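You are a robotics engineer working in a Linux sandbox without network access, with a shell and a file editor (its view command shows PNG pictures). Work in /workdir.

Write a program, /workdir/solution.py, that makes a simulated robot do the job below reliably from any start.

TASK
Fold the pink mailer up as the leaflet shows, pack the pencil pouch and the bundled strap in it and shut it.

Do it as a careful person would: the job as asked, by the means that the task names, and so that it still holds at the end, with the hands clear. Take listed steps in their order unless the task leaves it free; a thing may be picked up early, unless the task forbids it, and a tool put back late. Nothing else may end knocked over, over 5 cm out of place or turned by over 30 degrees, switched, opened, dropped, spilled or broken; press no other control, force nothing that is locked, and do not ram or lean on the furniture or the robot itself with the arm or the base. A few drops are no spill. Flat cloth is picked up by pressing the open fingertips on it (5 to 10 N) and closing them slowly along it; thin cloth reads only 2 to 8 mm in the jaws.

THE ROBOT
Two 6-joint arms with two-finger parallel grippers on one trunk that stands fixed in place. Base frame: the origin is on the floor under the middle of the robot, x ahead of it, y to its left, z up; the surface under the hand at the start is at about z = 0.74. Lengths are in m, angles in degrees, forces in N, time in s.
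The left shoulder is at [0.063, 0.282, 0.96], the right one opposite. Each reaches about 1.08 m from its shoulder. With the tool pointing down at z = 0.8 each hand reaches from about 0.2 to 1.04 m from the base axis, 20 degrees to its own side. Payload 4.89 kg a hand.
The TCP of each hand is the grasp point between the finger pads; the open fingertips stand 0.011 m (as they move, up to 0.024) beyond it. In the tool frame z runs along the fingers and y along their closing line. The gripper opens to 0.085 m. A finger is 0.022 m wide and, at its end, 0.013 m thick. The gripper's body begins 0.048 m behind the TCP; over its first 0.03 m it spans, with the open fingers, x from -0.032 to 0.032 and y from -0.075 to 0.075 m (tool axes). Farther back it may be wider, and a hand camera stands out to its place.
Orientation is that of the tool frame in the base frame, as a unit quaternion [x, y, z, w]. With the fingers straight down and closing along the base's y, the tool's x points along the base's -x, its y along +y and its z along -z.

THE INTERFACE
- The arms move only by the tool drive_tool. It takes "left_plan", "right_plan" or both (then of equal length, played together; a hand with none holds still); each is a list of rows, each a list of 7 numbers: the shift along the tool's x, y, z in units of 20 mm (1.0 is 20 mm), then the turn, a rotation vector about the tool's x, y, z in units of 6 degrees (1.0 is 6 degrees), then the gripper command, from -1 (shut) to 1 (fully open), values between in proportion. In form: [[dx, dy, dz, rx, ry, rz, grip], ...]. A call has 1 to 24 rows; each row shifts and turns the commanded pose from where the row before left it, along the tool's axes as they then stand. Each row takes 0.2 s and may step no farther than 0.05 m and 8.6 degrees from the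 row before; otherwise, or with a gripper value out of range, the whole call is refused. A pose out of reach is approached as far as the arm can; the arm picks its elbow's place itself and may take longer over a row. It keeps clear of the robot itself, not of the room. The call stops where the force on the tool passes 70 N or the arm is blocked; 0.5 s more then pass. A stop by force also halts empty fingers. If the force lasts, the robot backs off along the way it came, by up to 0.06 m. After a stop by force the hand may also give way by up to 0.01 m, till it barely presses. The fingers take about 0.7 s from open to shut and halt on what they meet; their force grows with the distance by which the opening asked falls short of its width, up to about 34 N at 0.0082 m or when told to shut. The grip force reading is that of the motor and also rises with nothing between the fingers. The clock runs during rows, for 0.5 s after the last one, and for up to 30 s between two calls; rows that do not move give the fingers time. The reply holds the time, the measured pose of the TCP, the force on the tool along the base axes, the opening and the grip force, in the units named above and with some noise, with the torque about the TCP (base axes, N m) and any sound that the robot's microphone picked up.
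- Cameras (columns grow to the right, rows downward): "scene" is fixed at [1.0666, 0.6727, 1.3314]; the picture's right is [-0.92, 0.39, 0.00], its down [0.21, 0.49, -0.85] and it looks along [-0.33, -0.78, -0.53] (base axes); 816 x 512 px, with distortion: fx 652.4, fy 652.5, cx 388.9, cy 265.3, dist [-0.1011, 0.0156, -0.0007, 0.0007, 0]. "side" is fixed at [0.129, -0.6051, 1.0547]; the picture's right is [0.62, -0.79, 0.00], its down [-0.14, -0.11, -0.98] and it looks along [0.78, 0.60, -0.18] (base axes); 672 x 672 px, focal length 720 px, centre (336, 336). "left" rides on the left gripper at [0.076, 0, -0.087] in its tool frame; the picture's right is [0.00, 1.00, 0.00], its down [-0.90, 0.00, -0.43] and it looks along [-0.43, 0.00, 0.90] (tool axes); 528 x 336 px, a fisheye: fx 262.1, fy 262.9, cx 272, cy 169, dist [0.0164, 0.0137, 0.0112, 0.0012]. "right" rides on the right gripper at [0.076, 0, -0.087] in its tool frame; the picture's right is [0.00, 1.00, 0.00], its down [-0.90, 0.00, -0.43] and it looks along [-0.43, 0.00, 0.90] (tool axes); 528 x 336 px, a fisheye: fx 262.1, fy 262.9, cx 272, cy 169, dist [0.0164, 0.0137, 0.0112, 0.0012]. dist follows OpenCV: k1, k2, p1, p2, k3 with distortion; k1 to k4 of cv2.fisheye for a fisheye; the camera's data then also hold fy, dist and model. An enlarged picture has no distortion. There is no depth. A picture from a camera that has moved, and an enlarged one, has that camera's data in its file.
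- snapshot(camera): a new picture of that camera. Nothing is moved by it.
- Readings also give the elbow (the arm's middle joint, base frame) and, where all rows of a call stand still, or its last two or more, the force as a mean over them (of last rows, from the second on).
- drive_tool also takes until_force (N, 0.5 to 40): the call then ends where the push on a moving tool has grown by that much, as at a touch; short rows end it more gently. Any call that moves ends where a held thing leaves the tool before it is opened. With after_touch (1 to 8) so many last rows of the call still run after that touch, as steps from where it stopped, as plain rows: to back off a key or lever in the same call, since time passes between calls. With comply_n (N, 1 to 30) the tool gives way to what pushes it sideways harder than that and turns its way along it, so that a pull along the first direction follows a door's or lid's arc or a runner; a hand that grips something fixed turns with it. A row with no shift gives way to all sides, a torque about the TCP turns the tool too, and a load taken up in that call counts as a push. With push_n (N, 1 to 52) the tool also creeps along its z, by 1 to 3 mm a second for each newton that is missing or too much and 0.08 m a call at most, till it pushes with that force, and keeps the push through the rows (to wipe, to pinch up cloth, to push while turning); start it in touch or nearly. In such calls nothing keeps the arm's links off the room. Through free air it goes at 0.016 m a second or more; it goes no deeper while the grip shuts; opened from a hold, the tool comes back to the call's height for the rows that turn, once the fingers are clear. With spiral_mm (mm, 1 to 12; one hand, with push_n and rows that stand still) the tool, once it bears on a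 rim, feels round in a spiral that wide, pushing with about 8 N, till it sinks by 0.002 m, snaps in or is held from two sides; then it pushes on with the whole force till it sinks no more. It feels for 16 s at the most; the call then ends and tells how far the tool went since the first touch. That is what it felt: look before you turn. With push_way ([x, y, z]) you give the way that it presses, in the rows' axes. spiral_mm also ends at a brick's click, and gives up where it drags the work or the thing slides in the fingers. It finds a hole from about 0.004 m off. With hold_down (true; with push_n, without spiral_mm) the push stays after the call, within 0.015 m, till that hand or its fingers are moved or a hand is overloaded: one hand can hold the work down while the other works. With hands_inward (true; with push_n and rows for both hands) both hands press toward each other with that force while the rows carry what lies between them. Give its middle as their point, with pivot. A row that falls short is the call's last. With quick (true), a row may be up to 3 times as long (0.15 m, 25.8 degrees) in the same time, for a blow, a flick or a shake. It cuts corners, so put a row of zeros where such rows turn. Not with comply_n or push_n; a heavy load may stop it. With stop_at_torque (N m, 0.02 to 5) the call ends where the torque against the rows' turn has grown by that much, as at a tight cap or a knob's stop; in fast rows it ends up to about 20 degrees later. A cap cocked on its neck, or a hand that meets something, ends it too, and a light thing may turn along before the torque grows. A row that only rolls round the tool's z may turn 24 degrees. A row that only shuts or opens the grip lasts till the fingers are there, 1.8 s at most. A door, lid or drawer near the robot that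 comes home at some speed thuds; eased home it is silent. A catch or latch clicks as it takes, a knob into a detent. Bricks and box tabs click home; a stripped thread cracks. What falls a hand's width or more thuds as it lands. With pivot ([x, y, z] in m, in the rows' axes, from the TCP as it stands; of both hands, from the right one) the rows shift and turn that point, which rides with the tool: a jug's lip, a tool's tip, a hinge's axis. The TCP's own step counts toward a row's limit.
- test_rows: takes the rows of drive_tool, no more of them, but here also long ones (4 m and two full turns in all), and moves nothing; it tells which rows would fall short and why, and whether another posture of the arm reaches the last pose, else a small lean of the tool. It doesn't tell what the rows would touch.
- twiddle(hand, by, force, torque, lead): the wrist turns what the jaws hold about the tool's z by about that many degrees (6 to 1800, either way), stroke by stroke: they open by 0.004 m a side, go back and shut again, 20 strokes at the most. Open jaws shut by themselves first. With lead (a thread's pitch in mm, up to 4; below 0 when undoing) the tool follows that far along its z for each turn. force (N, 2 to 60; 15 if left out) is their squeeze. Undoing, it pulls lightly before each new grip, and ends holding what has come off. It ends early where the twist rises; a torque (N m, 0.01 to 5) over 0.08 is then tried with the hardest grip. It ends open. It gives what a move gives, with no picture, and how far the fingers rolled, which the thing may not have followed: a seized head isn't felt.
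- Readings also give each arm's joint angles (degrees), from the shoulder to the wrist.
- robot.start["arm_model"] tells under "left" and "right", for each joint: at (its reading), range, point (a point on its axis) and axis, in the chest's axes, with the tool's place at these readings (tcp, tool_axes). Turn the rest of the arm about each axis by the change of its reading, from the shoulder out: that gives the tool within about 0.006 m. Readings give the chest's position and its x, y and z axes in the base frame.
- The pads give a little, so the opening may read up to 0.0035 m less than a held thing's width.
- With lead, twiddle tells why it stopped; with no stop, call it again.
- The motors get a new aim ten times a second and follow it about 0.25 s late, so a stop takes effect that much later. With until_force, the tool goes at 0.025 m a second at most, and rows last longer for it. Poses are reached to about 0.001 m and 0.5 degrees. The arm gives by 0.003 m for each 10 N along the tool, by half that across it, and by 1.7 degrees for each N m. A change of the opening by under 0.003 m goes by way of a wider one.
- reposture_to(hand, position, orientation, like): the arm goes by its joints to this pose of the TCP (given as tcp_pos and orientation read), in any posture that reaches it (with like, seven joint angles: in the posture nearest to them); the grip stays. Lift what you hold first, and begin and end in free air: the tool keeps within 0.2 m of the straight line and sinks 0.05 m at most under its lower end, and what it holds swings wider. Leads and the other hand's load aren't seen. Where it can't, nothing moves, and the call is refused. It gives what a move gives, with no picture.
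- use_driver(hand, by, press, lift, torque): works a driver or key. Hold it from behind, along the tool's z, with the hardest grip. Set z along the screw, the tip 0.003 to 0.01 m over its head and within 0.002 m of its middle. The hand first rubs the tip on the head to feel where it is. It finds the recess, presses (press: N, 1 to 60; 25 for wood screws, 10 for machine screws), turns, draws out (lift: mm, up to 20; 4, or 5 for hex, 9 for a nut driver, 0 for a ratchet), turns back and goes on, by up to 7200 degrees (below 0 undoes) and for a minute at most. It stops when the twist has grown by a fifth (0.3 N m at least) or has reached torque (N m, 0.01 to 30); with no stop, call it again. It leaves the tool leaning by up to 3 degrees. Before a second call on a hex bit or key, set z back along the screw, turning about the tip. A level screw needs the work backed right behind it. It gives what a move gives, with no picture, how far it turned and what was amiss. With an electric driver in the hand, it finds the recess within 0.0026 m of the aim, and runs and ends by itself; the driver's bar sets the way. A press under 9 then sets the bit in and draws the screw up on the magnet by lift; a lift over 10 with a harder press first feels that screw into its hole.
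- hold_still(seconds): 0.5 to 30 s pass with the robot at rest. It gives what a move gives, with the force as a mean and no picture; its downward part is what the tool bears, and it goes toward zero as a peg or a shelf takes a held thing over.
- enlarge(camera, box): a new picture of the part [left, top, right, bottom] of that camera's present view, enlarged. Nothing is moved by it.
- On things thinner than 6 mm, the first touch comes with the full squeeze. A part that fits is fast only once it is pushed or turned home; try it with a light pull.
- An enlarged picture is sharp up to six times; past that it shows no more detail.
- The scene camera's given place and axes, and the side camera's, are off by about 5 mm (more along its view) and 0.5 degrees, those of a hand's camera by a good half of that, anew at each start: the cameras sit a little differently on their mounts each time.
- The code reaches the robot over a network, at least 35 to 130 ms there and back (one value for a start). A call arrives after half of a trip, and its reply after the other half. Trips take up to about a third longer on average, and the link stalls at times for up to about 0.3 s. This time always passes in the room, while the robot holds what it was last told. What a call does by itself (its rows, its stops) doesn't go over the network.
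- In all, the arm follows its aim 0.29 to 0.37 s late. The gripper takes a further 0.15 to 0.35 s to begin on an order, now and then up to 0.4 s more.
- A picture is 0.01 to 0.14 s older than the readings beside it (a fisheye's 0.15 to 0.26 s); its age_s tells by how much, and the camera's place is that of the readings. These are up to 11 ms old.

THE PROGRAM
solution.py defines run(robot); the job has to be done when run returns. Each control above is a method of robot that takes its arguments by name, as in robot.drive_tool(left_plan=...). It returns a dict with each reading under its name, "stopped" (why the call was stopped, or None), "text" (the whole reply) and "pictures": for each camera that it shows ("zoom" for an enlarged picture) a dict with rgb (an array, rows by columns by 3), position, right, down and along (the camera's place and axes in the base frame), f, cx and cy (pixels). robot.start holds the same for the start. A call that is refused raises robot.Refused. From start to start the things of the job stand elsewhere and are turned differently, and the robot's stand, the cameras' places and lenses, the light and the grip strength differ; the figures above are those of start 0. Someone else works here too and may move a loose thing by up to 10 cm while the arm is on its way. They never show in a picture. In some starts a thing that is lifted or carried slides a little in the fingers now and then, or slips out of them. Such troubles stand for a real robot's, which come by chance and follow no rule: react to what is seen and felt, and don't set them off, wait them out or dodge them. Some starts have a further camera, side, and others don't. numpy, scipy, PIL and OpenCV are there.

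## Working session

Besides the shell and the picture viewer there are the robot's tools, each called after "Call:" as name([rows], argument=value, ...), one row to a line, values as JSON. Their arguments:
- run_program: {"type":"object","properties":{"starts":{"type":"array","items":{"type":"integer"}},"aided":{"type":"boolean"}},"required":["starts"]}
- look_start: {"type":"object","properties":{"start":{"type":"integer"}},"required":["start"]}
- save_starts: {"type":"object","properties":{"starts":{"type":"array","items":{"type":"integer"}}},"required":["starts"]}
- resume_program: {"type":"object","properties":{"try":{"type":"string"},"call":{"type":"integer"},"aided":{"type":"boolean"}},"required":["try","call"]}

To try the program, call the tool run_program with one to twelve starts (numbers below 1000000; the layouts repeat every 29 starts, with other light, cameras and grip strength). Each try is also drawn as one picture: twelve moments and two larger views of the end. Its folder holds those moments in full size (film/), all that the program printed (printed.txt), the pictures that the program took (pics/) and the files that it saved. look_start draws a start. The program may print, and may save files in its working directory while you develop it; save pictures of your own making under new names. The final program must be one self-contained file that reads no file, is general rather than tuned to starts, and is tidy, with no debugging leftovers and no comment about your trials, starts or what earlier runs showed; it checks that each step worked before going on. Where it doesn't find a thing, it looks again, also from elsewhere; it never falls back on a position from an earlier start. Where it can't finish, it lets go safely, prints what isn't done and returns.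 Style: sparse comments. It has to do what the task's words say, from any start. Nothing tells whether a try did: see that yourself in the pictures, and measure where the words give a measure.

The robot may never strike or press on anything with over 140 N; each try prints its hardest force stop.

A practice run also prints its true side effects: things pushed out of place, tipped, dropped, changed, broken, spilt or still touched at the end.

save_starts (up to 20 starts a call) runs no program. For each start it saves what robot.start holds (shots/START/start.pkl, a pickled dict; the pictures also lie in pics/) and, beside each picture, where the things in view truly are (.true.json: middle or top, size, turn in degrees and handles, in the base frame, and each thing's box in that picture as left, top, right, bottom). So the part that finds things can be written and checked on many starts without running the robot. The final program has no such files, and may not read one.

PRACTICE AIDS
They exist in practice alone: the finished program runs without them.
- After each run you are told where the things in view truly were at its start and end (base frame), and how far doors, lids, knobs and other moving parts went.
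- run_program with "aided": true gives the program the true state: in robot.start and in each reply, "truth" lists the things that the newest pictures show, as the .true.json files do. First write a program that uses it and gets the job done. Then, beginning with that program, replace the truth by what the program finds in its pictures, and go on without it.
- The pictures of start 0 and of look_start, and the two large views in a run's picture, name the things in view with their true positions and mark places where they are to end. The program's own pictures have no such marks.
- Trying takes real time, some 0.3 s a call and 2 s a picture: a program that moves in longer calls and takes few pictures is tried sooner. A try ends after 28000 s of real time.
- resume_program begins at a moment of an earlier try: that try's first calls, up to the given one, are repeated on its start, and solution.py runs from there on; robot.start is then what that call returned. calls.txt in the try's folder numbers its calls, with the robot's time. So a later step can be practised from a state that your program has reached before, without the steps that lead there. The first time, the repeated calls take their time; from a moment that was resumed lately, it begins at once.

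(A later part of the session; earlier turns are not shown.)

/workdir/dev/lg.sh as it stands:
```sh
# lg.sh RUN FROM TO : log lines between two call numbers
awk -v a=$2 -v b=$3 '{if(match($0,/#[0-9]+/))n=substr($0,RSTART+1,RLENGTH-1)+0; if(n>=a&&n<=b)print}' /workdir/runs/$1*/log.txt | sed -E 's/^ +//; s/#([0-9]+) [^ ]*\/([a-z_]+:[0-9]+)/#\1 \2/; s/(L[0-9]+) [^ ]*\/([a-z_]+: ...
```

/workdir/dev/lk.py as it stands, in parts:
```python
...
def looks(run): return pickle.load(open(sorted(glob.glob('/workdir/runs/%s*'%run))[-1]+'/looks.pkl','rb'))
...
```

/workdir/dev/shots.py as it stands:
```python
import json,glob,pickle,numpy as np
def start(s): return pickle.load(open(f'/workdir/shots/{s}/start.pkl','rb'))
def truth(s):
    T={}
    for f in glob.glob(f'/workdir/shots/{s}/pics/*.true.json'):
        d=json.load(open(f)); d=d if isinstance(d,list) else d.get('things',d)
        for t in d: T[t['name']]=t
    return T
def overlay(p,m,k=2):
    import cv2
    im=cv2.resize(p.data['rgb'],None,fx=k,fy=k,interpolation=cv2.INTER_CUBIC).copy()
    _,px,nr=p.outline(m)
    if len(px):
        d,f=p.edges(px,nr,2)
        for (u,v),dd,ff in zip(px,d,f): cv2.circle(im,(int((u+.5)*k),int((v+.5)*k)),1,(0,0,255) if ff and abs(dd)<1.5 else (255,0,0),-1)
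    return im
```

```bash
cd /workdir && for r in 062_start12 062_start10 061_start7 064_start2; do echo == $r; grep -E "clasp_ears|nudge" runs/$r/log.txt | sed -E 's/^ +//; s/#([0-9]+) [^ ]*\/([a-z_]+:[0-9]+)/#\1 \2/; s/\. +/ /g; s/box.*\|//' | grep -v "^SEE" | cut -c1-110; done; grep -n "def clasp_ears" -A22 runs/062_start12/solution.py
```

```text
== 062_start12
#94 clasp_ears:936 r [ 29 -62 34.] w3.1 F [-0 0 8.]  f=75 b=73 lfe=80 lbe=76 rbe=-10  
#95 clasp_ears:938 l [-96 -24 87.] w50.2 F [0 0 0.]  f=75 b=73 lfe=80 lbe=76 lw=-3  
#96 clasp_ears:938 l [-94 5 25.] w50.2 F [ 1 0 -0.]  f=75 b=73 lfe=80 lbe=76 lw=-3  
#97 clasp_ears:939 l [-87 6 23.] w2.7 F [-0 -1 1.]  f=75 b=73 lfe=90 lbe=90 lw=-3  
#98 clasp_ears:940 l [-87 6 23.] w2.7 F [-0 1 2.]  f=75 b=73 lfe=90 lbe=90 lw=-3  
#99 clasp_ears:940 l [-88 6 23.] w3.1 F [-1 1 4.]  f=75 b=73 lfe=89 lbe=89 lw=-3  
#100 clasp_ears:941 r [ 30 -63 36.] w50.2 F [-0 0 0.]  f=75 b=73 lfe=89 lbe=89 lw=-3  
#101 clasp_ears:941 r [ 60 -78 82.] w50.2 F [-0 -0 -1.]  f=75 b=73 lfe=89 lbe=89 lw=-3  
#102 clasp_ears:943 r [221 -28 170.] w0.1 F [-0 -0 -0.]  f=75 b=73 lfe=89 lbe=89 lw=-3  
== 062_start10
#96 clasp_ears:936 r [ 33 -61 33.] w2.7 F [-1 -1 8.]  f=76 b=74 lfe=77 lbe=77 rbe=-14  
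#97 clasp_ears:938 l [-93 -27 88.] w50.4 F [-0 -0 -0.]  f=76 b=74 lfe=77 lbe=76 rbe=-14  
#98 clasp_ears:938 l [-94 6 26.] w50.4 F [ 1 0 -0.]  f=76 b=74 lfe=77 lbe=76  
#99 clasp_ears:939 l [-89 7 23.] w3.2 F [0 1 1.]  f=76 b=74 lfe=88 lbe=87  
#100 clasp_ears:940 l [-87 7 23.] w2.9 F [-2 0 6.]  f=76 b=74 lfe=91 lbe=90  
#101 clasp_ears:940 l [-87 7 23.] w2.9 F [-1 -0 5.]  f=76 b=74 lfe=91 lbe=91  
#102 clasp_ears:941 r [ 34 -62 35.] w50.4 F [0 0 0.]  f=76 b=74 lfe=91 lbe=91  
#103 clasp_ears:941 r [ 65 -75 84.] w50.4 F [-0 0 -1.]  f=76 b=75 lfe=91 lbe=91  
#104 clasp_ears:943 r [218 -28 168.] w0.0 F [-1 -0 -1.]  f=76 b=75 lfe=91 lbe=91  
== 061_start7
#91 clasp_ears:917 r [ 28 -60 33.] w3.2 F [ 2 -1 6.]  f=80 b=76 lfe=81 lbe=76 rbe=-11  
#92 clasp_ears:919 l [-95 7 25.] w50.2 F [ 1 1 -0.]  f=80 b=76 lfe=81 lbe=76  
#93 clasp_ears:920 l [-88 7 22.] w3.3 F [-3 0 2.]  f=80 b=76 lfe=92 lbe=92  
#94 clasp_ears:921 l [-88 7 22.] w3.3 F [-2 1 0.]  f=80 b=76 lfe=92 lbe=92  
#95 clasp_ears:921 l [-88 7 22.] w3.3 F [-1 3 2.]  f=80 b=76 lfe=92 lbe=92  
#96 clasp_ears:922 r [ 30 -60 36.] w50.0 F [ 0 -0 0.]  f=80 b=76 lfe=91 lbe=92  
#97 clasp_ears:922 r [ 58 -69 82.] w50.0 F [ 0 -0 -1.]  f=80 b=76 lfe=91 lbe=91  
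#98 clasp_ears:928 l [-88 6 21.] w3.3 F [-1 1 8.]  f=80 b=77 lfe=91 lbe=91  
#99 clasp_ears:928 l [-87 5 19.] w3.3 F [ 0 -3 12.]  f=81 b=79 lfe=92 lbe=92  
#100 clasp_ears:928 l [-87 5 17.] w3.3 F [-1 -5 12.]  f=83 b=83 lfe=92 lbe=92  
#101 clasp_ears:928 l [-88 5 12.] w3.3 F [-1 -3 8.]  f=88 b=87 lfe=91 lbe=91  
#102 clasp_ears:929 l [-88 5 12.] w3.3 F [-1 -1 4.]  f=88 b=87 lfe=91 lbe=91  
#103 clasp_ears:931 r [220 -29 173.] w0.0 F [-0 0 -1.]  f=88 b=87 lfe=91 lbe=91  
== 064_start2
#119 nudge_back:948 l [-172 114 125.] w0.0 F [-1 0 -0.]  f=87 b=72 lfe=78 lbe=77 rfe=83 rbe=77  
#120 nudge_back:948 l [-125 110 90.] w0.0 F [ 0 -0 1.]  f=87 b=72 lfe=78 lbe=77 rfe=83 rbe=77  
#121 nudge_back:949 l [-124 91 98.] w0.0 F [-0 0 0.]  f=87 b=84 lfe=78 lbe=77 rfe=83 rbe=77  
#122 nudge_back:950 l [-174 91 130.] w0.0 F [ 0 -1 0.]  f=87 b=84 lfe=78 lbe=77 rfe=83 rbe=77  
#123 nudge_back:952 l [-221 -27 171.] w0.0 F [1 0 0.]  f=87 b=84 lfe=78 lbe=77 rfe=83 rbe=77  
#126 clasp_ears:957 r [ 28 -56 34.] w2.9 F [ 1 -1 11.]  f=87 b=84 lfe=78 lbe=77 rfe=83 rbe=77  
#127 clasp_ears:959 l [-96 -26 85.] w50.0 F [ 0 -0 -1.]  f=87 b=84 lfe=78 lbe=77 rfe=83 rbe=77  
#128 clasp_ears:959 l [-92 5 24.] w50.0 F [-0 -0 0.]  f=87 b=83 lfe=78 lbe=77 rfe=83 rbe=77  
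#129 clasp_ears:960 l [-87 6 21.] w3.2 F [-3 2 0.]  f=87 b=83 lfe=91 lbe=91 rfe=83 rbe=77  
#130 clasp_ears:961 l [-87 6 21.] w3.2 F [-4 1 0.]  f=87 b=83 lfe=91 lbe=91 rfe=83 rbe=77  
#131 clasp_ears:961 l [-87 6 21.] w3.2 F [-3 1 0.]  f=87 b=83 lfe=91 lbe=91 rfe=83 rbe=77  
#132 clasp_ears:962 r [ 30 -57 37.] w50.3 F [ 0 -0 -0.]  f=87 b=83 lfe=90 lbe=90 rfe=83 rbe=77  
#133 clasp_ears:962 r [ 58 -59 83.] w50.3 F [-0 -0 -0.]  f=87 b=83 lfe=90 lbe=90 rfe=83 rbe=77  
#134 clasp_ears:968 l [-86 6 20.] w2.7 F [-0 -3 6.]  f=87 b=83 lfe=90 lbe=90 rfe=83 rbe=77  
#135 clasp_ears:968 l [-86 6 20.] w2.7 F [-1 -1 5.]  f=87 b=83 lfe=90 lbe=90 rfe=83 rbe=77  
#136 clasp_ears:968 l [-86 6 20.] w2.7 F [1 2 8.]  f=87 b=83 lfe=90 lbe=90 rfe=83 rbe=77  
#137 clasp_ears:969 l [-86 6 20.] w2.7 F [-0 -0 3.]  f=87 b=83 lfe=90 lbe=90 rfe=83 rbe=77  
#138 clasp_ears:971 r [219 -26 173.] w0.0 F [-1 -0 -0.]  f=87 b=83 lfe=90 lbe=90 rfe=83 rbe=77  
933:    def clasp_ears(self, hand):
934-        """Takes both ears of one side by their tips, which holds the front and the back wall."""
935-        k, holder, back = SIDE[hand], OTHER[hand], self.mailer.angle['back']
936-        self.go(holder, self.at(holder).turned(vec(0, -54, CARD / 2), ACROSS, 84 - back), swing=2)
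937-        pinch = Pose.of_tip(vec(87.5 * k, 6.5, 22), from_front(25))
938-        self.approach(hand, pinch.shifted(7 * k * ACROSS).jaws(50), 70, 120)
939-        self.go(hand, pinch, step=2)
940-        self.pinch(hand, pinch, CARD)
941-        self.release(holder, 50, 60)
942-        self.expect({'front': back + 3, hand + ' front ear': 90, hand + ' back ear': 90})
943-        self.inspect([holder], 'back')
944-
945-    def square_walls(self, hand):
946-        """Pressing the clasped ears down sets both walls upright."""
947-        depth = self.stands(hand).p[2] - (85 - self.mailer.angle['back']) / 1.1
948-        for _ in range(12):
949-            left = self.stands(hand).p[2] - depth
950-            if left < .7:
951-                break
952-            self.go(hand, self.at(hand).shifted(-UP * np.clip(left, 1, 3)), step=3)
953-        self.go(hand, self.at(hand).shifted(.35 * self.force(hand) @ self.mailer.frame.R))
954-        self.expect({'front': 87, 'back': 84})
955-        self.inspect([OTHER[hand]], 'back')
```

```bash
cd /workdir && tail -14 runs/064_start16/log.txt | sed -E 's/^ +//; s/\. +/ /g' | cut -c1-230; echo; tail -22 runs/064_start5/log.txt | sed -E 's/^ +//; s/#([0-9]+) [^ ]*\/([a-z_]+:[0-9]+)/#\1 \2/; s/\. +/ /g' | cut -c1-190; tail -3 runs/064_start16/calls.txt | cut -c1-600
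```

```text
#31 raise_front:826 r [ 35 -37 47.] w30.5 F [-1 -1 0.] box 0.9 0.4 y0.5 t0 | f=92  
#32 raise_front:827 r [ 34 -55 38.] w60.4 F [ 0 -0 0.] box 0.9 0.4 y0.5 t0 | f=67  
#33 raise_front:828 l [-1 31 23.] w0.0 F [ 0 -1 0.] box 0.9 0.4 y0.5 t0 | f=67  
#35 raise_front:830 l [-222 -27 168.] w0.0 F [ 0 0 -0.] box 0.9 0.4 y0.5 t0 | f=67  
SEE #37 L5 raise_front:830 True [0.97, 0.97] box -1.0 1.3 y0.0 t0 | f=67
STEP 2 drawing the blank near #37 t75
#38 carry:855/grasp_front:849 r [ 36 -54 33.] w30.4 F [-0 0 -0.] box -1.5 7.3 y0.7 t0 | f=68  
#39 carry:855/grasp_front:850 r [ 35 -54 34.] w2.7 F [ 1 -0 4.] box -0.6 -0.7 y0.1 t0 | f=90  
#40 carry:855/grasp_front:850 r [ 35 -54 34.] w2.7 F [-0 -0 5.] box -0.6 -0.7 y0.0 t0 | f=90  
#41 carry:858 r [ 35 -37 110.] w2.7 F [0 0 1.] box -0.6 7.6 y0.0 t16 | f=88  
#42 carry:860 r [ 33 -38 108.] w2.7 F [ 0 0 -1.] box -1.5 6.2 y-0.4 t17 | f=87  
#43 carry:861 r [ 35 -47 62.] w2.7 F [-0 0 -1.] box -0.1 3.7 y-0.1 t8 | f=87  
TROUBLE #43 the right hand did not get to its place ['carry:861', 'go:1382', 'go:616', 'both:613'] box -0.1 3.7 y-0.1 t8 | f=87
END real 140

#91 fold_ears:927 r [176 -25 48.] w0.0 F [ 1 0 -0.] box -0.2 -0.2 y0.0 t0 | f=87 b=73 lbe=-11 rfe=77 rbe=78  
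#92 fold_ears:932 r [220 -29 171.] w0.0 F [ 0 -0 -0.] box -0.2 -0.2 y0.0 t0 | f=87 b=73 lbe=-11 rfe=77 rbe=78  
SEE #94 L11 right_ears:937/fold_ears:932 True [0.93, 0.92] box 0.2 -0.8 y-0.2 t0 | f=87 b=73 lbe=-11 rfe=77 rbe=78(75)
#95 right_ears:938 l [-32 -56 36.] w60.5 F [-0 -0 0.] box 0.4 1.2 y-0.5 t0 | f=68 b=73 lbe=-11 rfe=76 rbe=78  
#96 right_ears:938 l [-62 -59 87.] w60.5 F [-1 -0 -1.] box 0.4 1.2 y-0.3 t0 | f=68 b=73 lbe=-11 rfe=76  
#97 right_ears:940 l [-219 -28 167.] w0.0 F [-1 -0 -1.] box 0.4 1.2 y-0.5 t0 | lbe=-11 rfe=76 rbe=78  
SEE #100 L12 right_ears:940 True [0.93, 0.93] box 0.2 -0.2 y-0.2 t0 | lbe=-11 rfe=76 rbe=78(75)
STEP 5 folding the left ears #100 t211
#101 hold_front:909 r [ 55 -59 81.] w60.4 F [ 0 -0 -0.] box 0.2 -0.2 y-0.0 t0 | f=68 b=73 rfe=76 rbe=78  
#102 hold_front:909 r [ 33 -56 35.] w60.4 F [-1 -0 0.] box 0.2 -0.2 y-0.2 t0 | f=68 b=73 rfe=76 rbe=78  
#103 hold_front:910 r [ 31 -55 32.] w2.7 F [-0 0 2.] box 1.3 0.7 y-0.5 t0 | f=87 b=72 rfe=76 rbe=78  
#104 hold_front:910 r [ 31 -55 32.] w2.7 F [ 2 -0 2.] box 1.3 0.7 y-0.2 t0 | f=87 b=72 rfe=76 rbe=78  
#105 hold_front:912 l [-220 -30 171.] w0.0 F [-0 0 -0.] box 1.3 0.7 y-0.2 t0 | f=87 b=72 rfe=76 rbe=78  
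SEE #107 L13 fold_ears:916/hold_front:912 True [0.84, 0.84] box 0.3 -0.3 y0.1 t0 | f=87 b=72 rfe=76 rbe=78(75)
#108 fold_ears:924 l [-175 116 60.] w0.0 F [-0 0 1.] box -0.8 -1.3 y0.1 t0 | f=87 b=72 lbe=-11 rfe=76 rbe=78  
#109 fold_ears:924 l [-120 117 15.] w0.0 F [ 0 -0 1.] box -0.8 -1.3 y0.1 t0 | f=87 b=73 lbe=-11 rfe=76 rbe=78  
#110 fold_ears:925 l [-69 39 22.] w0.0 F [-1 -0 1.] box 0.3 -0.3 y-0.3 t0 | f=87 b=70 lbe=152 rfe=76 rbe=78  
#111 fold_ears:927 l [-176 26 55.] w0.0 F [1 0 0.] box 0.2 -1.3 y0.1 t0 | f=87 b=70 lbe=78 rfe=76 rbe=78  
#112 fold_ears:924 l [-172 -87 68.] w0.0 F [0 1 0.] box -0.8 -1.3 y0.1 t0 | f=87 b=70 rfe=76 rbe=78  
#113 fold_ears:924 l [-117 -84 24.] w0.0 F [-1 -0 2.] box 0.2 -1.3 y0.1 t0 | f=87 b=70 lbe=77 rfe=76 rbe=78  stopped in row 2 (left hand): the force on the too
TROUBLE #113 the left hand has met something ['<lambda>:742', 'fold_ears:924', 'approach:644'] box 0.2 -1.3 y0.1 t0 | f=87 b=70 lbe=77 rfe=76 rbe=78
END real 392
41 83.4 s drive_tool
42 88.5 s drive_tool
43 90.3 s drive_tool
```

```bash
cd /workdir && ls runs/064_start5/film | tail -2; python3 -c "
from PIL import Image
import glob
a=Image.open(sorted(glob.glob('runs/064_start5/film/*'))[-1]); b=Image.open(sorted(glob.glob('runs/064_start16/film/*'))[-1])
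M=Image.new('RGB',(a.width*2,a.height)); M.paste(a,(0,0)); M.paste(b,(a.width,0)); M.save('tmp/m.png')
import pickle
for r in '064_start5','064_start16':
    S=pickle.load(open('runs/%s/states.pkl'%r,'rb')); s=S[max(S)]; print(s['frame'],s['bench'],s['items'],s['extra'])
"; cat dev/mock.py
```

```text
10_211s.png
11_244s.png
[661.1999713439448, -21.770235262799595, -86.98303670445897] [582.1350010057096, 245.0382251453651, -90.45396899784386] [[906.1248886708763, 161.11261737695892, 4.875], [867.8748886708763, -296.26238262304105, -37.5]] {'carrier': 'left'}
[674.6978241502939, -92.48180880071382, -14.05043889307653] [281.1096011038225, 56.56230171450947, -45.266492238230306] [[602.5785609959923, 251.68657488699165, -32.25], [945.2035609959923, -78.06342511300835, 45.375]] {'carrier': 'right'}
import sys,glob; sys.path.insert(0,'/workdir/dev')
from shots import *
import kin
exec(''.join(open(f).read() for f in sorted(glob.glob('/workdir/src/*.py'))))
np.set_printoptions(precision=0,suppress=True,linewidth=200)
def true_frame(t): return Frame(t['centre'][0]*1000,t['centre'][1]*1000,t['yaw'])
class Bot:
    Refused=KeyError
    def __init__(s,n):
        s.start=start(n); s.L={h:Linkage(s.start,h) for h in SIDE}; s.q={h:s.L[h].home.copy() for h in SIDE}; s.K={h:kin.Arm(h) for h in SIDE}
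        s.P={h:Pose(*s.L[h].forward(s.q[h])[:2],85) for h in SIDE}; s.notes={}; s.stage=''; s.calls=0; s.t=0; s.obst=None
    def note(s,key,v,info):
        k=(s.stage,key)
        if k not in s.notes or v<s.notes[k][0]: s.notes[k]=(round(v),info)
    def reply(s):
        r={'stopped':None}
        for h,p in s.P.items():
            r.update({h+'_tcp_pos':p.p/1000,h+'_orientation':Rotation.from_matrix(p.R).as_quat(),h+'_opening':max(p.gap,3)/1000,h+'_wrist_force':[0,0,0],h+'_torque':[0,0,0]})
        return r
    def hold_still(s,seconds): return s.reply()
    def drive_tool(s,**kw):
        s.calls+=1; n=len(kw.get('left_plan') or kw['right_plan']); s.t+=.2*n+.5
        import inspect; where=[f.function+':%d'%f.lineno for f in inspect.stack(0) if f.function in Job.__dict__ and f.function!='__init__'][:1]
        for i in range(n):
            for h in SIDE:
                if h+'_plan' not in kw: continue
                r=np.array(kw[h+'_plan'][i]); p=s.P[h]; assert np.linalg.norm(r[:3])<=2.5 and np.linalg.norm(r[3:6])*6<=8.6
                s.P[h]=p=Pose(p.p+p.R@r[:3]*20,p.R@Rotation.from_rotvec(np.radians(r[3:6]*6)).as_matrix(),(r[6]+1)*42.5)
                L=s.L[h]; q=L.follow(s.q[h],p)
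                if q is None: s.note(h+' reach',-1,where); continue
                m=np.minimum(q-L.low,L.high-q); m[2]=min(q[2]-14,164-q[2])
                if m.min()<8: s.note(h+' J%d'%(m.argmin()+1),m.min(),where)
                if np.abs(q-s.q[h]).max()>30: s.note(h+' jump',-np.abs(q-s.q[h]).max(),where)
                s.q[h]=q; s.K[h].q=q
            if i%3==2 or i==n-1:
                d=kin.between(s.K['left'],s.K['right'],s.P['left'].gap,s.P['right'].gap) if FULLCHECK else (99,)
                if d[0]<15: s.note('arms',d[0],(d[1:],where))
                for h in SIDE:
                    if h+'_plan' not in kw: continue
                    for k,v,r in kin.body(s.K[h],s.P[h].gap):
                        for nm,tree in s.obst.items():
                            d=tree.query(v,distance_upper_bound=r+15)[0].min()-r
                            if d<(15 if nm!='box' else 2.5): s.note(h+' '+nm,d,(k,where))
        r=s.reply()
        if kw.get('until_force')==3: r['stopped']='touch'
        return r
class Mock(Job):
    def look(s,*h): return []
    def recognise(s,p,u): return True
    def feel(s,*a): pass
    def spot(s,item,hand): return True
    def draw_near(s,item):
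        super().draw_near(item); m=s.mailer.frame.into(item.frame.o)*(1,1,0); w=vec(205*np.sign(m[0]),170,0)-m; w*=min(1,110/np.linalg.norm(w))
        item.frame=Frame(*s.mailer.frame.out(m+w)[:2],item.frame.yaw); print('   drag',item.name,m[:2],w[:2])
    def pick(s,item):
        s.robot.obst.pop(item.name); r=super().pick(item); item.find=lambda *a:Frame(*s.mailer.frame.o[:2],s.mailer.frame.yaw); s.picks=getattr(s,'picks',[])+[r]; return r
    def survey(s):
        T=s.T; s.overview(720,230); m=true_frame(T['pink mailer']); x,y,_=m.o
        s.travel({hand: s.mailer.frame.into(Pose.of_tip(vec(x-50, y/2 - k * 170, BENCH + 300), tool(180, 0, 10))) for hand, k in SIDE.items()}, 300)
        s.mailer=Mailer(m); s.bench=bench_of(T)
        for it in s.items: it.frame=true_frame(T[it.name])
def bench_of(T):
    if T['pencil pouch']['centre'][0]<.7:
        T['pivot pin']=dict(centre=[.838,-.322],yaw=-45,size=[.016,.016,.046]); T['press ram']=dict(centre=[.944,-.216],yaw=-45,size=[.02,.02,.096])
    if 'pivot pin' not in T:
        r=([T[n]['centre'] for n in ('press ram','return spring') if n in T]+[[0,T['pencil pouch']['centre'][1]-.55]])[0]; T['pivot pin']=dict(centre=[.715,r[1]],yaw=-90,size=[.016,.016,.046])
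    p=true_frame(T['pivot pin']); return Frame(*p.out(vec(-650,-130,0))[:2],p.yaw)
def obstacles(T):
    B=bench_of(T); O={}; lf=true_frame(T['leaflet']) if 'leaflet' in T else Frame(*B.out(vec(270,556,0))[:2],B.yaw)
    g=grid(np.arange(-210,211,10),np.arange(0,1.01,.03)); O['leaflet']=lf.out(np.c_[g[:,0],-96+186*g[:,1],265*g[:,1]])
    for n,t in T.items():
        if n in('pivot pin','press ram','return spring','ball grip','pencil pouch','bundled strap'):
            h=np.array(t['size'])*500; O[n]=true_frame(t).out(kin.boxpts(-h*[1,1,0],h*[1,1,2]))
    return {k:spatial.KDTree(v) for k,v in O.items()}
FULLCHECK='arms' in sys.argv
if __name__=='__main__':
  for n in [int(a) for a in sys.argv[1:] if a.isdigit()]:
    b=Bot(n); j=Mock(b); j.T=truth(n); b.obst=obstacles(j.T)
    for name,step,_ in j.steps():
        b.stage=name
        if 'packing' in name: b.obst['box']=spatial.KDTree(j.mailer.frame.out(j.mailer.rim()[0]))
        else: b.obst.pop('box',0)
        try: step()
        except Trouble as e:
            import traceback; print('  TROUBLE',name,e,[f.name+':%d'%f.lineno for f in traceback.extract_tb(e.__traceback__)][1:3]); break
    print(n,'at',j.mailer.frame.o[:2],j.mailer.frame.yaw,getattr(j,'carrier',''),getattr(j,'picks',''),'calls',b.calls,'t%.0f'%b.t)
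    for (st,k),v in b.notes.items(): print('    ',st[-16:],'|',k,*v)
```

View /workdir/tmp/m.png

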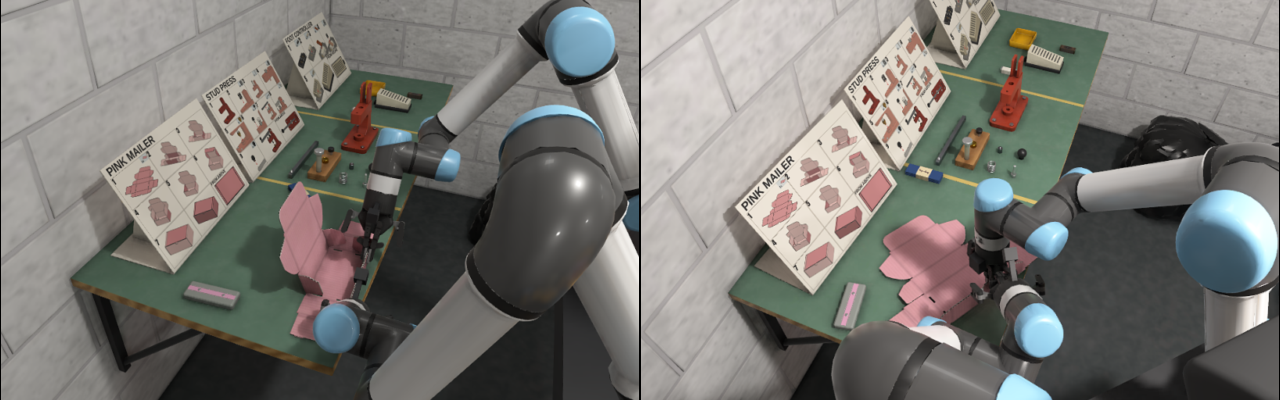

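```bash
cd /workdir && python3 -c "
import pickle
L=pickle.load(open('runs/064_start5/looks.pkl','rb'))
for l in L[5:]:
    T=l['truth']; print(l['n'],{''.join(w[0] for w in k.split()):v['now'] for k,v in T.items() if 'now' in v and 'ear' in k})
"; python dev/lk.py 064_start5 13; grep -E "fold_ears:924" runs/06[24]*/log.txt | grep " l \[-1[12]" | sed -E 's/runs.//; s/log.txt: +//; s/box.*\|//' | cut -c1-150
```

```text
37 {'lfe': -1.1, 'rfe': -1.1, 'lbe': 0.0}
46 {'lfe': -1.1, 'rfe': -1.1, 'lbe': 0.1, 'rbe': 0.0}
57 {'lfe': -1.1, 'lbe': 0.7, 'rbe': 0.0, 'rfe': -1.1}
66 {'lfe': -1.1, 'lbe': 0.7, 'rbe': 0.0}
76 {'lfe': -1.0, 'rfe': -1.1, 'lbe': -11.3, 'rbe': -11.3}
83 {'lfe': -1.0, 'lbe': -11.3, 'rfe': -1.1}
94 {'lfe': -1.0, 'rfe': 76.6, 'lbe': -11.3, 'rbe': 78.2}
100 {'lfe': -1.0, 'rfe': 76.5, 'rbe': 78.2, 'lbe': -11.3}
107 {'rfe': 76.4, 'rbe': 78.1, 'lfe': -1.0}
13 fold_ears:916/hold_front:912 True 0.7s {'front': 87, 'back': 72, 'lid': 2, 'left back ear': -12, 'right front ear': 75, 'right back ear': 75}
064_start10/#110 fold_ears:924 l [-121.  117.   14.] w0.0 F [-1. -0. -0.]  f=87 b=74 lbe=-14 rfe=78 rbe=75  
064_start10/#114 fold_ears:924 l [-118.  -83.   21.] w0.0 F [-1.  1.  0.]  f=87 b=70 lbe=76 rfe=78 rbe=75  
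064_start2/#109 fold_ears:924 l [-120.  119.   16.] w0.0 F [-0. -0. -0.]  f=87 b=75 lbe=-14 rfe=83 rbe=77  
064_start2/#113 fold_ears:924 l [-117.  -83.   24.] w0.0 F [-5. -0.  4.]  f=87 b=72 lbe=77 rfe=83 rbe=77  
064_start5/#109 fold_ears:924 l [-120.  117.   15.] w0.0 F [ 0. -0.  1.]  f=87 b=73 lbe=-11 rfe=76 rbe=78  
064_start5/#113 fold_ears:924 l [-117.  -84.   24.] w0.0 F [-1. -0.  2.]  f=87 b=70 lbe=77 rfe=76 rbe=78  stopped in row 2 (left hand): the force on t
```

View /workdir/tmp/m.png

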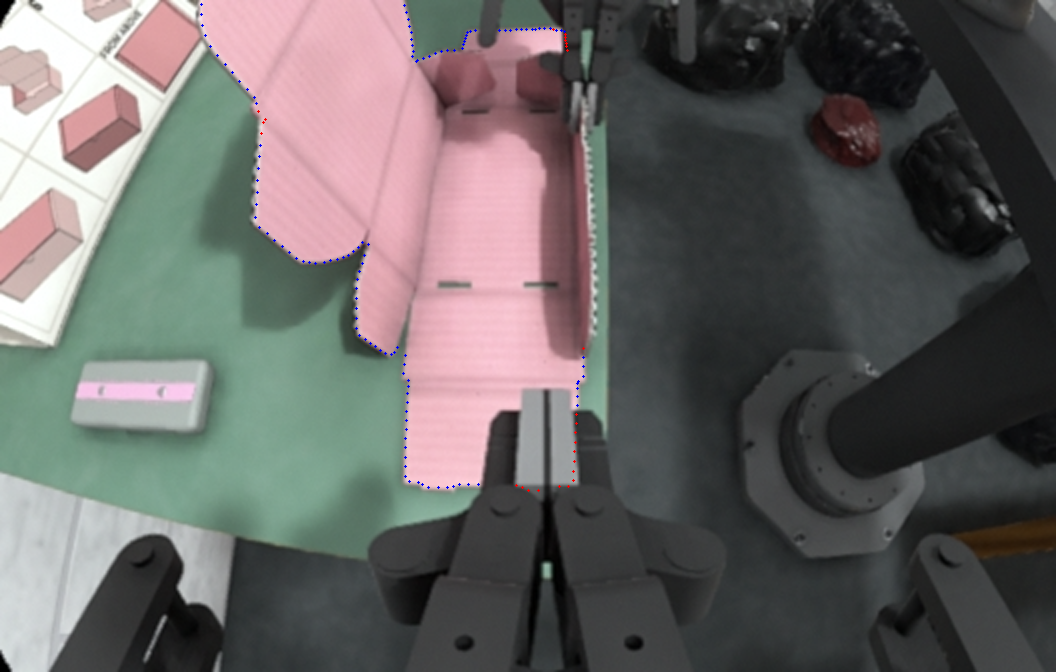

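```bash
cd /workdir && dev/lg.sh 062_start10 254 276 200 | sed -E 's/(rfe|lfe|ri|li|rbe|lbe)=[0-9()-]+ ?//g'; echo; dev/lg.sh 062_start12 266 281 200 | sed -E 's/(rfe|lfe|ri|li|rbe|lbe)=[0-9()-]+ ?//g'
```

```text
#254 close:1197 l [-86 -11 42] w9.8 F [-0 0 0] 1.6 0.2 y-0.2 t0 | f=86 b=86 t=69 lw=90 lo=90 lt=93 rt=88  
#255 close:1197 l [-88 -6 42] w9.8 F [0 -0 0] -1.3 5.1 y0.8 t0 | f=86 b=86 t=69 lw=90 lo=90 lt=93 rt=88  
#256 close:1198 l [-88 -7 43] w9.8 F [0 -0 -1] 0.4 3.6 y-0.2 t1 | f=86 b=86 t=69 lw=90 lo=90 lt=92 rt=88  
#257 close:1199 r [220 -31 171] w0.0 F [-0 -0 0] 0.2 2.7 y-0.2 t1 | f=86 b=86 t=69 lw=90 lo=90 lt=92 rt=88  
SEE #259 L28 close:1199 True [0.9, 0.89] 2.6 1.5 y-0.9 t1 | f=86 b=86 t=69(67) lw=90(101) lo=90 lt=92(90) rt=88(58) 
#260 fold_wing:1170 r [172 93 138] w0.0 F [0 -0 -0] 2.9 2.5 y-0.9 t1 | f=86 b=86 t=69 lw=90 lo=90 lt=92 rt=88  
#261 fold_wing:1170 r [118 91 109] w0.0 F [0 0 1] 2.9 2.5 y-0.5 t1 | f=86 b=86 lw=90 lo=90 lt=92 ro=90 rt=88  
#262 fold_wing:1171 r [44 50 104] w0.0 F [1 -2 1] 2.2 3.7 y0.1 t2 | l=-6 t=69 lw=90 lo=90 lt=93 rw=172 rt=88  
#263 fold_wing:1172 r [146 33 133] w0.0 F [0 -0 -0] 2.9 2.5 y-0.9 t1 | f=86 b=88 lw=90 lo=90 lt=93 rw=91 rt=88  
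#264 close:1201 r [218 -30 174] w0.0 F [1 -0 0] 2.9 2.5 y-0.9 t1 | f=86 b=88 t=69 lw=90 lo=90 lt=93 rt=88  
SEE #266 L29 close:1201 True [0.88, 0.88] 2.4 1.3 y-0.3 t1 | f=86 b=88(84) t=69 lw=90(101) lo=90 lt=93(90) rt=88(58) 
#268 shut:1225 r [20 55 225] w42.5 F [-1 -0 -0] 2.4 1.3 y-0.3 t1 | f=86 b=88 t=69 lw=90 lo=90 lt=93 rw=91  
#269 shut:1225 r [24 51 182] w42.5 F [-0 -0 1] 2.4 1.3 y-0.3 t1 | f=86 b=88 t=71 lw=90 lo=90 lt=93 rw=91 rt=88  
#270 shut:1226 r [25 49 153] w42.7 F [0 -0 2] 1.2 0.6 y-0.3 t0 | f=86 b=88 t=110 lw=90 lo=90 lt=92 rw=91 rt=88  
#271 shut:1227 r [24 6 129] w53.5 F [2 9 8] 1.5 -2.6 y-1.3 t0 | f=86 b=91 l=14 t=108 lw=90 lo=90 lt=92 rw=91 rt=88  
TROUBLE #271 a flap catches on a wall ['close:1203', 'shut:1227', 'steer:1221'] 1.5 -2.6 y-1.3 t0 | f=86 b=91 l=14 t=108 lw=90 lo=90 lt=92 rw=91 rt=88
#272  r [23 0 130] w78.9 F [0 3 2] 2.2 0.3 y-0.3 t1 | f=86 b=91 l=11 t=69 lw=90 lo=90 lt=92 rw=91 rt=88  
#273  r [24 -8 188] w78.9 F [1 -0 0] 2.2 0.3 y-0.3 t1 | f=86 b=91 l=8 t=69 lw=90 lo=90 lt=93 rw=91 rt=88  
#274  r [25 -5 249] w78.9 F [-0 1 0] 2.2 0.3 y-0.3 t1 | f=86 b=91 l=8 t=69 lw=90 lo=90 lt=93 rw=91  
#275  l [-86 -10 44] w34.5 F [0 0 -0] 1.2 0.6 y-0.3 t0 | f=86 b=91 l=8 t=69 lw=90 lo=90 lt=91 rw=91  
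#276  l [-92 -48 91] w34.5 F [-0 0 1] 1.2 0.6 y-0.3 t0 | f=86 b=91 l=8 t=69 lw=90 lo=90 lt=91 rw=91 rt=88  

#266 fold_wing:1170 l [-116 90 112] w0.0 F [0 -0 0] -1.9 2.1 y0.7 t1 | f=86 b=86 l=1 lt=93 rw=91 ro=90 rt=91  
#267 fold_wing:1171 l [-44 51 104] w0.0 F [-1 -1 0] -1.7 3.0 y-0.3 t2 | l=-5 t=68 lw=171 lt=93 rw=91 ro=90 rt=91  
#268 fold_wing:1172 l [-144 35 134] w0.0 F [-0 1 -1] -1.9 2.1 y-0.3 t1 | f=86 b=86 l=-1 lw=88 lt=93 rw=91 ro=90 rt=91  
#269 close:1201 l [-220 -29 168] w0.0 F [-0 -0 -0] -1.9 2.1 y-0.3 t1 | f=86 b=86 l=-1 t=68 lt=93 rw=91 ro=90 rt=91  
SEE #271 L30 close:1201 True [0.94, 0.94] -1.9 -0.2 y0.0 t1 | f=86 b=86(83) t=68 lt=93(62) rw=91(102) ro=90 rt=91(59) 
#273 shut:1225 l [-22 63 224] w41.6 F [-0 0 -0] -1.9 -0.2 y0.0 t1 | f=86 b=86 t=68 lw=88 rw=91 ro=90 rt=91  
#274 shut:1225 l [-22 60 185] w41.6 F [0 -0 -0] -1.9 -0.2 y0.0 t1 | f=86 b=86 t=68 lw=88 lt=93 rw=91 ro=90 rt=91  
#275 shut:1226 l [-22 54 156] w42.5 F [-1 -0 2] -1.9 -0.2 y0.0 t0 | f=86 b=86 t=108 lw=88 lt=93 rw=91 ro=90 rt=91  
#276 shut:1227 l [-22 1 126] w43.1 F [-0 -0 3] -1.9 -0.2 y0.0 t0 | f=86 b=86 l=32 t=109 lw=88 lt=93 rw=91 ro=90 rt=90  
#277 shut:1228 r [86 -5 43] w27.7 F [0 0 1] -0.9 -0.3 y0.0 t0 | f=86 b=86 l=32 t=109 lw=88 lt=93 rw=91 ro=90 rt=89  
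#278 shut:1228 r [87 -65 110] w27.7 F [0 1 0] -0.9 -0.3 y0.0 t0 | f=86 b=86 l=32 t=110 lw=88 lt=93 rw=91 ro=90 rt=89  
#279 shut:1229 r [207 -66 109] w27.7 F [-0 -0 1] -1.9 -0.2 y0.0 t0 | f=86 b=86 l=32 t=110 lw=88 lo=90 lt=93 rw=91 rt=89  
#280 shut:1230 l [-22 -13 102] w43.2 F [-0 -1 4] -1.9 -0.2 y0.0 t0 | f=86 b=87 l=50 t=111 lw=88 lo=90 lt=93 rw=91 rt=89  
#281 shut:1231 l [-22 -20 83] w43.2 F [0 -2 4] -1.7 1.8 y0.0 t0 | f=86 b=87 l=67 t=107 lw=88 lo=90 lt=93 rw=91 rt=89  
```

```bash
cd /workdir && for r in 061_start10 062_start10; do echo == $r; grep -E "shut:|TROUBLE" runs/$r/log.txt | sed -E 's/^ +//; s/#([0-9]+) [^ ]*\/([a-z_]+:[0-9]+)/#\1 \2/; s/\. +/ /g; s/(rfe|lfe|ri|li|rbe|lbe|f)=[0-9()-]+ ?//g' | cut -c1-150; done; diff <(grep -A28 "def shut" runs/062_start10/solution.py) <(grep -A28 "def shut" runs/064_start10/solution.py)
```

```text
== 061_start10
#250 shut:1192 r [ 22 46 184.] w42.3 F [-0 -1 0.] box -1.6 0.5 y-0.3 t0 | b=88 t=69 lw=88 lo=90 lt=94 rw=90 rt=89  
#251 shut:1193 r [ 20 40 154.] w42.3 F [-1 -1 3.] box -1.6 0.5 y-0.3 t0 | b=88 l=3 t=106 lw=88 lo=90 lt=94 rw=90 rt=89  
#252 shut:1194 r [ 20 0 128.] w52.6 F [ 0 10 5.] box -1.7 -3.6 y-1.3 t0 | b=91 l=17 t=110 lw=88 lo=90 lt=94 rw=90 rt=89  
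#253 shut:1195 l [-89 -10 43.] w28.4 F [-0 -1 0.] box -2.0 -27.4 y-0.3 t0 | b=91 l=7 t=130 lw=88 lo=90 lt=93 rw=90 rt=89  
#254 shut:1195 l [-90 -69 109.] w28.4 F [ 1 1 -0.] box -2.0 -27.4 y-0.3 t0 | b=91 l=7 t=130 lw=88 lo=90 lt=93 rw=90 rt=89  
#255 shut:1196 l [-207 -67 110.] w28.4 F [-1 1 0.] box -2.0 -27.4 y-0.3 t0 | b=91 l=7 t=130 lw=88 lt=93 rw=90 ro=90 rt=89  
#256 shut:1197 r [ 19 -17 103.] w43.6 F [-0 2 5.] box -1.6 -29.6 y-0.3 t0 | b=91 l=21 t=132 lw=88 lt=92 rw=90 ro=90 rt=89  
#257 shut:1198 r [ 19 -21 87.] w43.9 F [ 2 2 11.] box -1.9 -30.6 y-0.3 t0 | b=91 l=34 t=138 lw=88 lt=92 rw=90 ro=90 rt=89  
#258 shut:1199 r [ 20 -47 82.] w85.0 F [-1 4 7.] box -1.7 -33.7 y-0.3 t0 | b=91 l=38 t=81 lw=88 lt=92 rw=90 ro=90 rt=89  
#259 shut:1200 r [ 20 -47 82.] w85.0 F [ 6 3 51.] box -1.7 -33.7 y-0.3 t0 | b=91 l=39 t=80 lw=88 lt=92 rw=90 ro=90 rt=89  
TROUBLE #259 the right hand did not get to its place ['close:1175', 'shut:1200', 'go:608', 'both:605'] box -1.7 -33.7 y-0.3 t0 | b=91 l=39 t=80 lw=88 
== 062_start10
#268 shut:1225 r [ 20 55 225.] w42.5 F [-1 -0 -0.] box 2.4 1.3 y-0.3 t1 | b=88 t=69 lw=90 lo=90 lt=93 rw=91  
#269 shut:1225 r [ 24 51 182.] w42.5 F [-0 -0 1.] box 2.4 1.3 y-0.3 t1 | b=88 t=71 lw=90 lo=90 lt=93 rw=91 rt=88  
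#270 shut:1226 r [ 25 49 153.] w42.7 F [ 0 -0 2.] box 1.2 0.6 y-0.3 t0 | b=88 t=110 lw=90 lo=90 lt=92 rw=91 rt=88  
#271 shut:1227 r [ 24 6 129.] w53.5 F [2 9 8.] box 1.5 -2.6 y-1.3 t0 | b=91 l=14 t=108 lw=90 lo=90 lt=92 rw=91 rt=88  
TROUBLE #271 a flap catches on a wall ['close:1203', 'shut:1227', 'steer:1221'] box 1.5 -2.6 y-1.3 t0 | b=91 l=14 t=108 lw=90 lo=90 lt=92 rw=91 rt=88
#300 shut:1225 r [ 17 21 220.] w42.3 F [-1 -0 -1.] box 1.1 1.2 y0.0 t1 | b=91 l=5 t=69 lw=90 lo=90 lt=92 rw=94  
#301 shut:1225 r [ 22 23 180.] w42.3 F [-0 0 0.] box 1.1 1.2 y0.0 t1 | b=91 l=6 t=71 lw=90 lo=90 lt=92 rw=94 rt=88  
#302 shut:1226 r [ 23 24 152.] w42.3 F [ 0 -0 2.] box 1.3 2.2 y0.0 t0 | b=91 l=8 t=106 lw=90 lo=90 lt=92 rw=94 rt=88  
#303 shut:1227 r [ 23 -5 125.] w41.6 F [-1 0 3.] box 1.1 1.2 y0.0 t0 | b=91 l=29 t=109 lw=85 lo=90 lt=92 rw=94 rt=88  
#304 shut:1228 l [-86 -5 46.] w27.7 F [ 0 -0 0.] box 1.1 1.2 y0.0 t0 | b=91 l=29 t=109 lw=85 lo=90 lt=90 rw=94 rt=88  
#305 shut:1228 l [-89 -65 108.] w27.7 F [0 0 0.] box 1.1 1.2 y0.0 t0 | b=91 l=29 t=109 lw=85 lo=90 lt=90 rw=94 rt=88  
#306 shut:1229 l [-209 -66 106.] w27.7 F [ 1 -0 -0.] box 1.1 1.2 y0.0 t0 | b=91 l=29 t=109 lw=85 lt=90 rw=94 ro=90 rt=88  
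#307 shut:1230 r [ 22 -14 114.] w46.2 F [0 0 2.] box 1.1 1.2 y0.0 t0 | b=91 l=37 t=104 lw=88 lt=90 rw=94 ro=90 rt=88  stopped in row 4 (right hand): t
#308 shut:1230 r [ 21 -20 103.] w42.1 F [0 1 2.] box 0.8 0.2 y0.0 t0 | b=91 l=47 t=107 lw=88 lt=90 rw=94 ro=90 rt=88  
#309 shut:1231 r [ 21 -22 97.] w45.7 F [ 0 -2 2.] box 1.5 3.1 y0.0 t0 | b=91 l=52 t=100 lw=88 lt=90 rw=94 ro=90 rt=88  stopped in row 4 (right hand): 
#310 shut:1231 r [ 22 -25 88.] w44.6 F [ 1 0 10.] box 1.8 4.1 y0.0 t0 | b=91 l=60 t=98 lw=88 lt=90 rw=94 ro=90 rt=88  
TROUBLE #310 a flap catches on a wall ['close:1203', 'shut:1231', 'steer:1221'] box 1.8 4.1 y0.0 t0 | b=91 l=60 t=98 lw=88 lt=90 rw=94 ro=90 rt=88 
#339 shut:1225 r [ 19 -56 181.] w42.2 F [-0 -1 0.] box 2.9 0.9 y-0.1 t1 | b=91 l=34 t=71 lw=86 lo=90 lt=90 rw=97 rt=87  
#340 shut:1225 r [ 22 -33 146.] w42.2 F [ 1 -0 0.] box 2.9 0.9 y-0.1 t1 | b=91 l=34 t=78 lw=86 lo=90 lt=90 rw=97 rt=87  
#341 shut:1226 r [ 25 -16 133.] w44.2 F [ 2 -4 18.] box 1.4 3.3 y0.9 t0 | b=91 l=35 t=99 lw=86 lo=90 lt=90 rw=97 rt=87  
#342 shut:1227 r [ 25 -2 132.] w44.6 F [ 0 -1 4.] box 2.6 4.1 y0.9 t1 | b=91 l=35 t=109 lw=86 lo=90 lt=90 rw=96 rt=87  stopped in row 5 (right hand): 
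#343 shut:1227 r [ 22 -7 125.] w42.1 F [ 1 -1 1.] box 3.3 2.9 y0.9 t1 | b=91 l=35 t=101 lw=86 lo=90 lt=90 rw=96 rt=87  
#344 shut:1228 l [-85 -4 44.] w28.3 F [-0 0 -1.] box 1.7 9.4 y1.9 t0 | b=91 l=37 t=92 lw=87 lo=90 lt=88 rw=96 rt=87  
#345 shut:1228 l [-88 -66 111.] w28.3 F [-0 -1 1.] box 2.3 12.3 y1.9 t0 | l=38 t=88 lw=87 lo=90 lt=88 rw=96 rt=87  
#346 shut:1229 l [-205 -62 112.] w28.3 F [-0 -0 1.] box 1.3 12.5 y1.9 t0 | b=91 l=38 t=88 lw=87 lt=88 rw=96 ro=90 rt=87  
#347 shut:1230 r [ 22 -21 100.] w42.6 F [-1 1 1.] box 1.7 14.5 y0.9 t0 | b=91 l=57 t=80 lw=88 lt=88 rw=96 ro=90 rt=87  
#348 shut:1231 r [ 22 -27 81.] w42.0 F [0 1 2.] box 1.7 14.5 y0.9 t0 | b=91 l=70 t=72 lw=88 lt=88 rw=96 ro=90 rt=87  
#349 shut:1232 r [ 21 -53 80.] w84.9 F [-0 0 1.] box 1.9 10.4 y-0.1 t0 | l=69 t=69 lw=88 lt=88 rw=96 ro=90 rt=87  
#350 shut:1233 r [ 22 -55 62.] w85.0 F [ 2 5 15.] box 2.6 9.2 y-0.1 t0 | l=86 t=31 lw=89 lt=88 rw=96 ro=90 rt=87  
#351 shut:1234 r [ 22 -58 147.] w85.0 F [-0 -1 1.] box 3.3 2.9 y-2.1 t0 | l=47 t=53 lw=89 lt=88 rw=96 ro=90 rt=87  
#353 shut:1236 l [-220 -31 169.] w0.0 F [ 0 -1 -1.] box 3.3 2.9 y-1.7 t0 | lw=89 lo=90 lt=88 rw=96 ro=90 rt=87  
SEE #356 L36 close:1203/shut:1236 True [0.7, 0.76] box -1.1 1.4 y0.2 t0 | lw=89 lo=90 lt=88 rw=96(90) ro=90 rt=87(58) 
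TROUBLE #356 the lid panel is folded by only 47 degrees ['close:1203', 'shut:1237', 'require:724'] box -1.1 1.4 y0.2 t0 | lw=89 lo=90 lt=88 rw=96 ro=9
```

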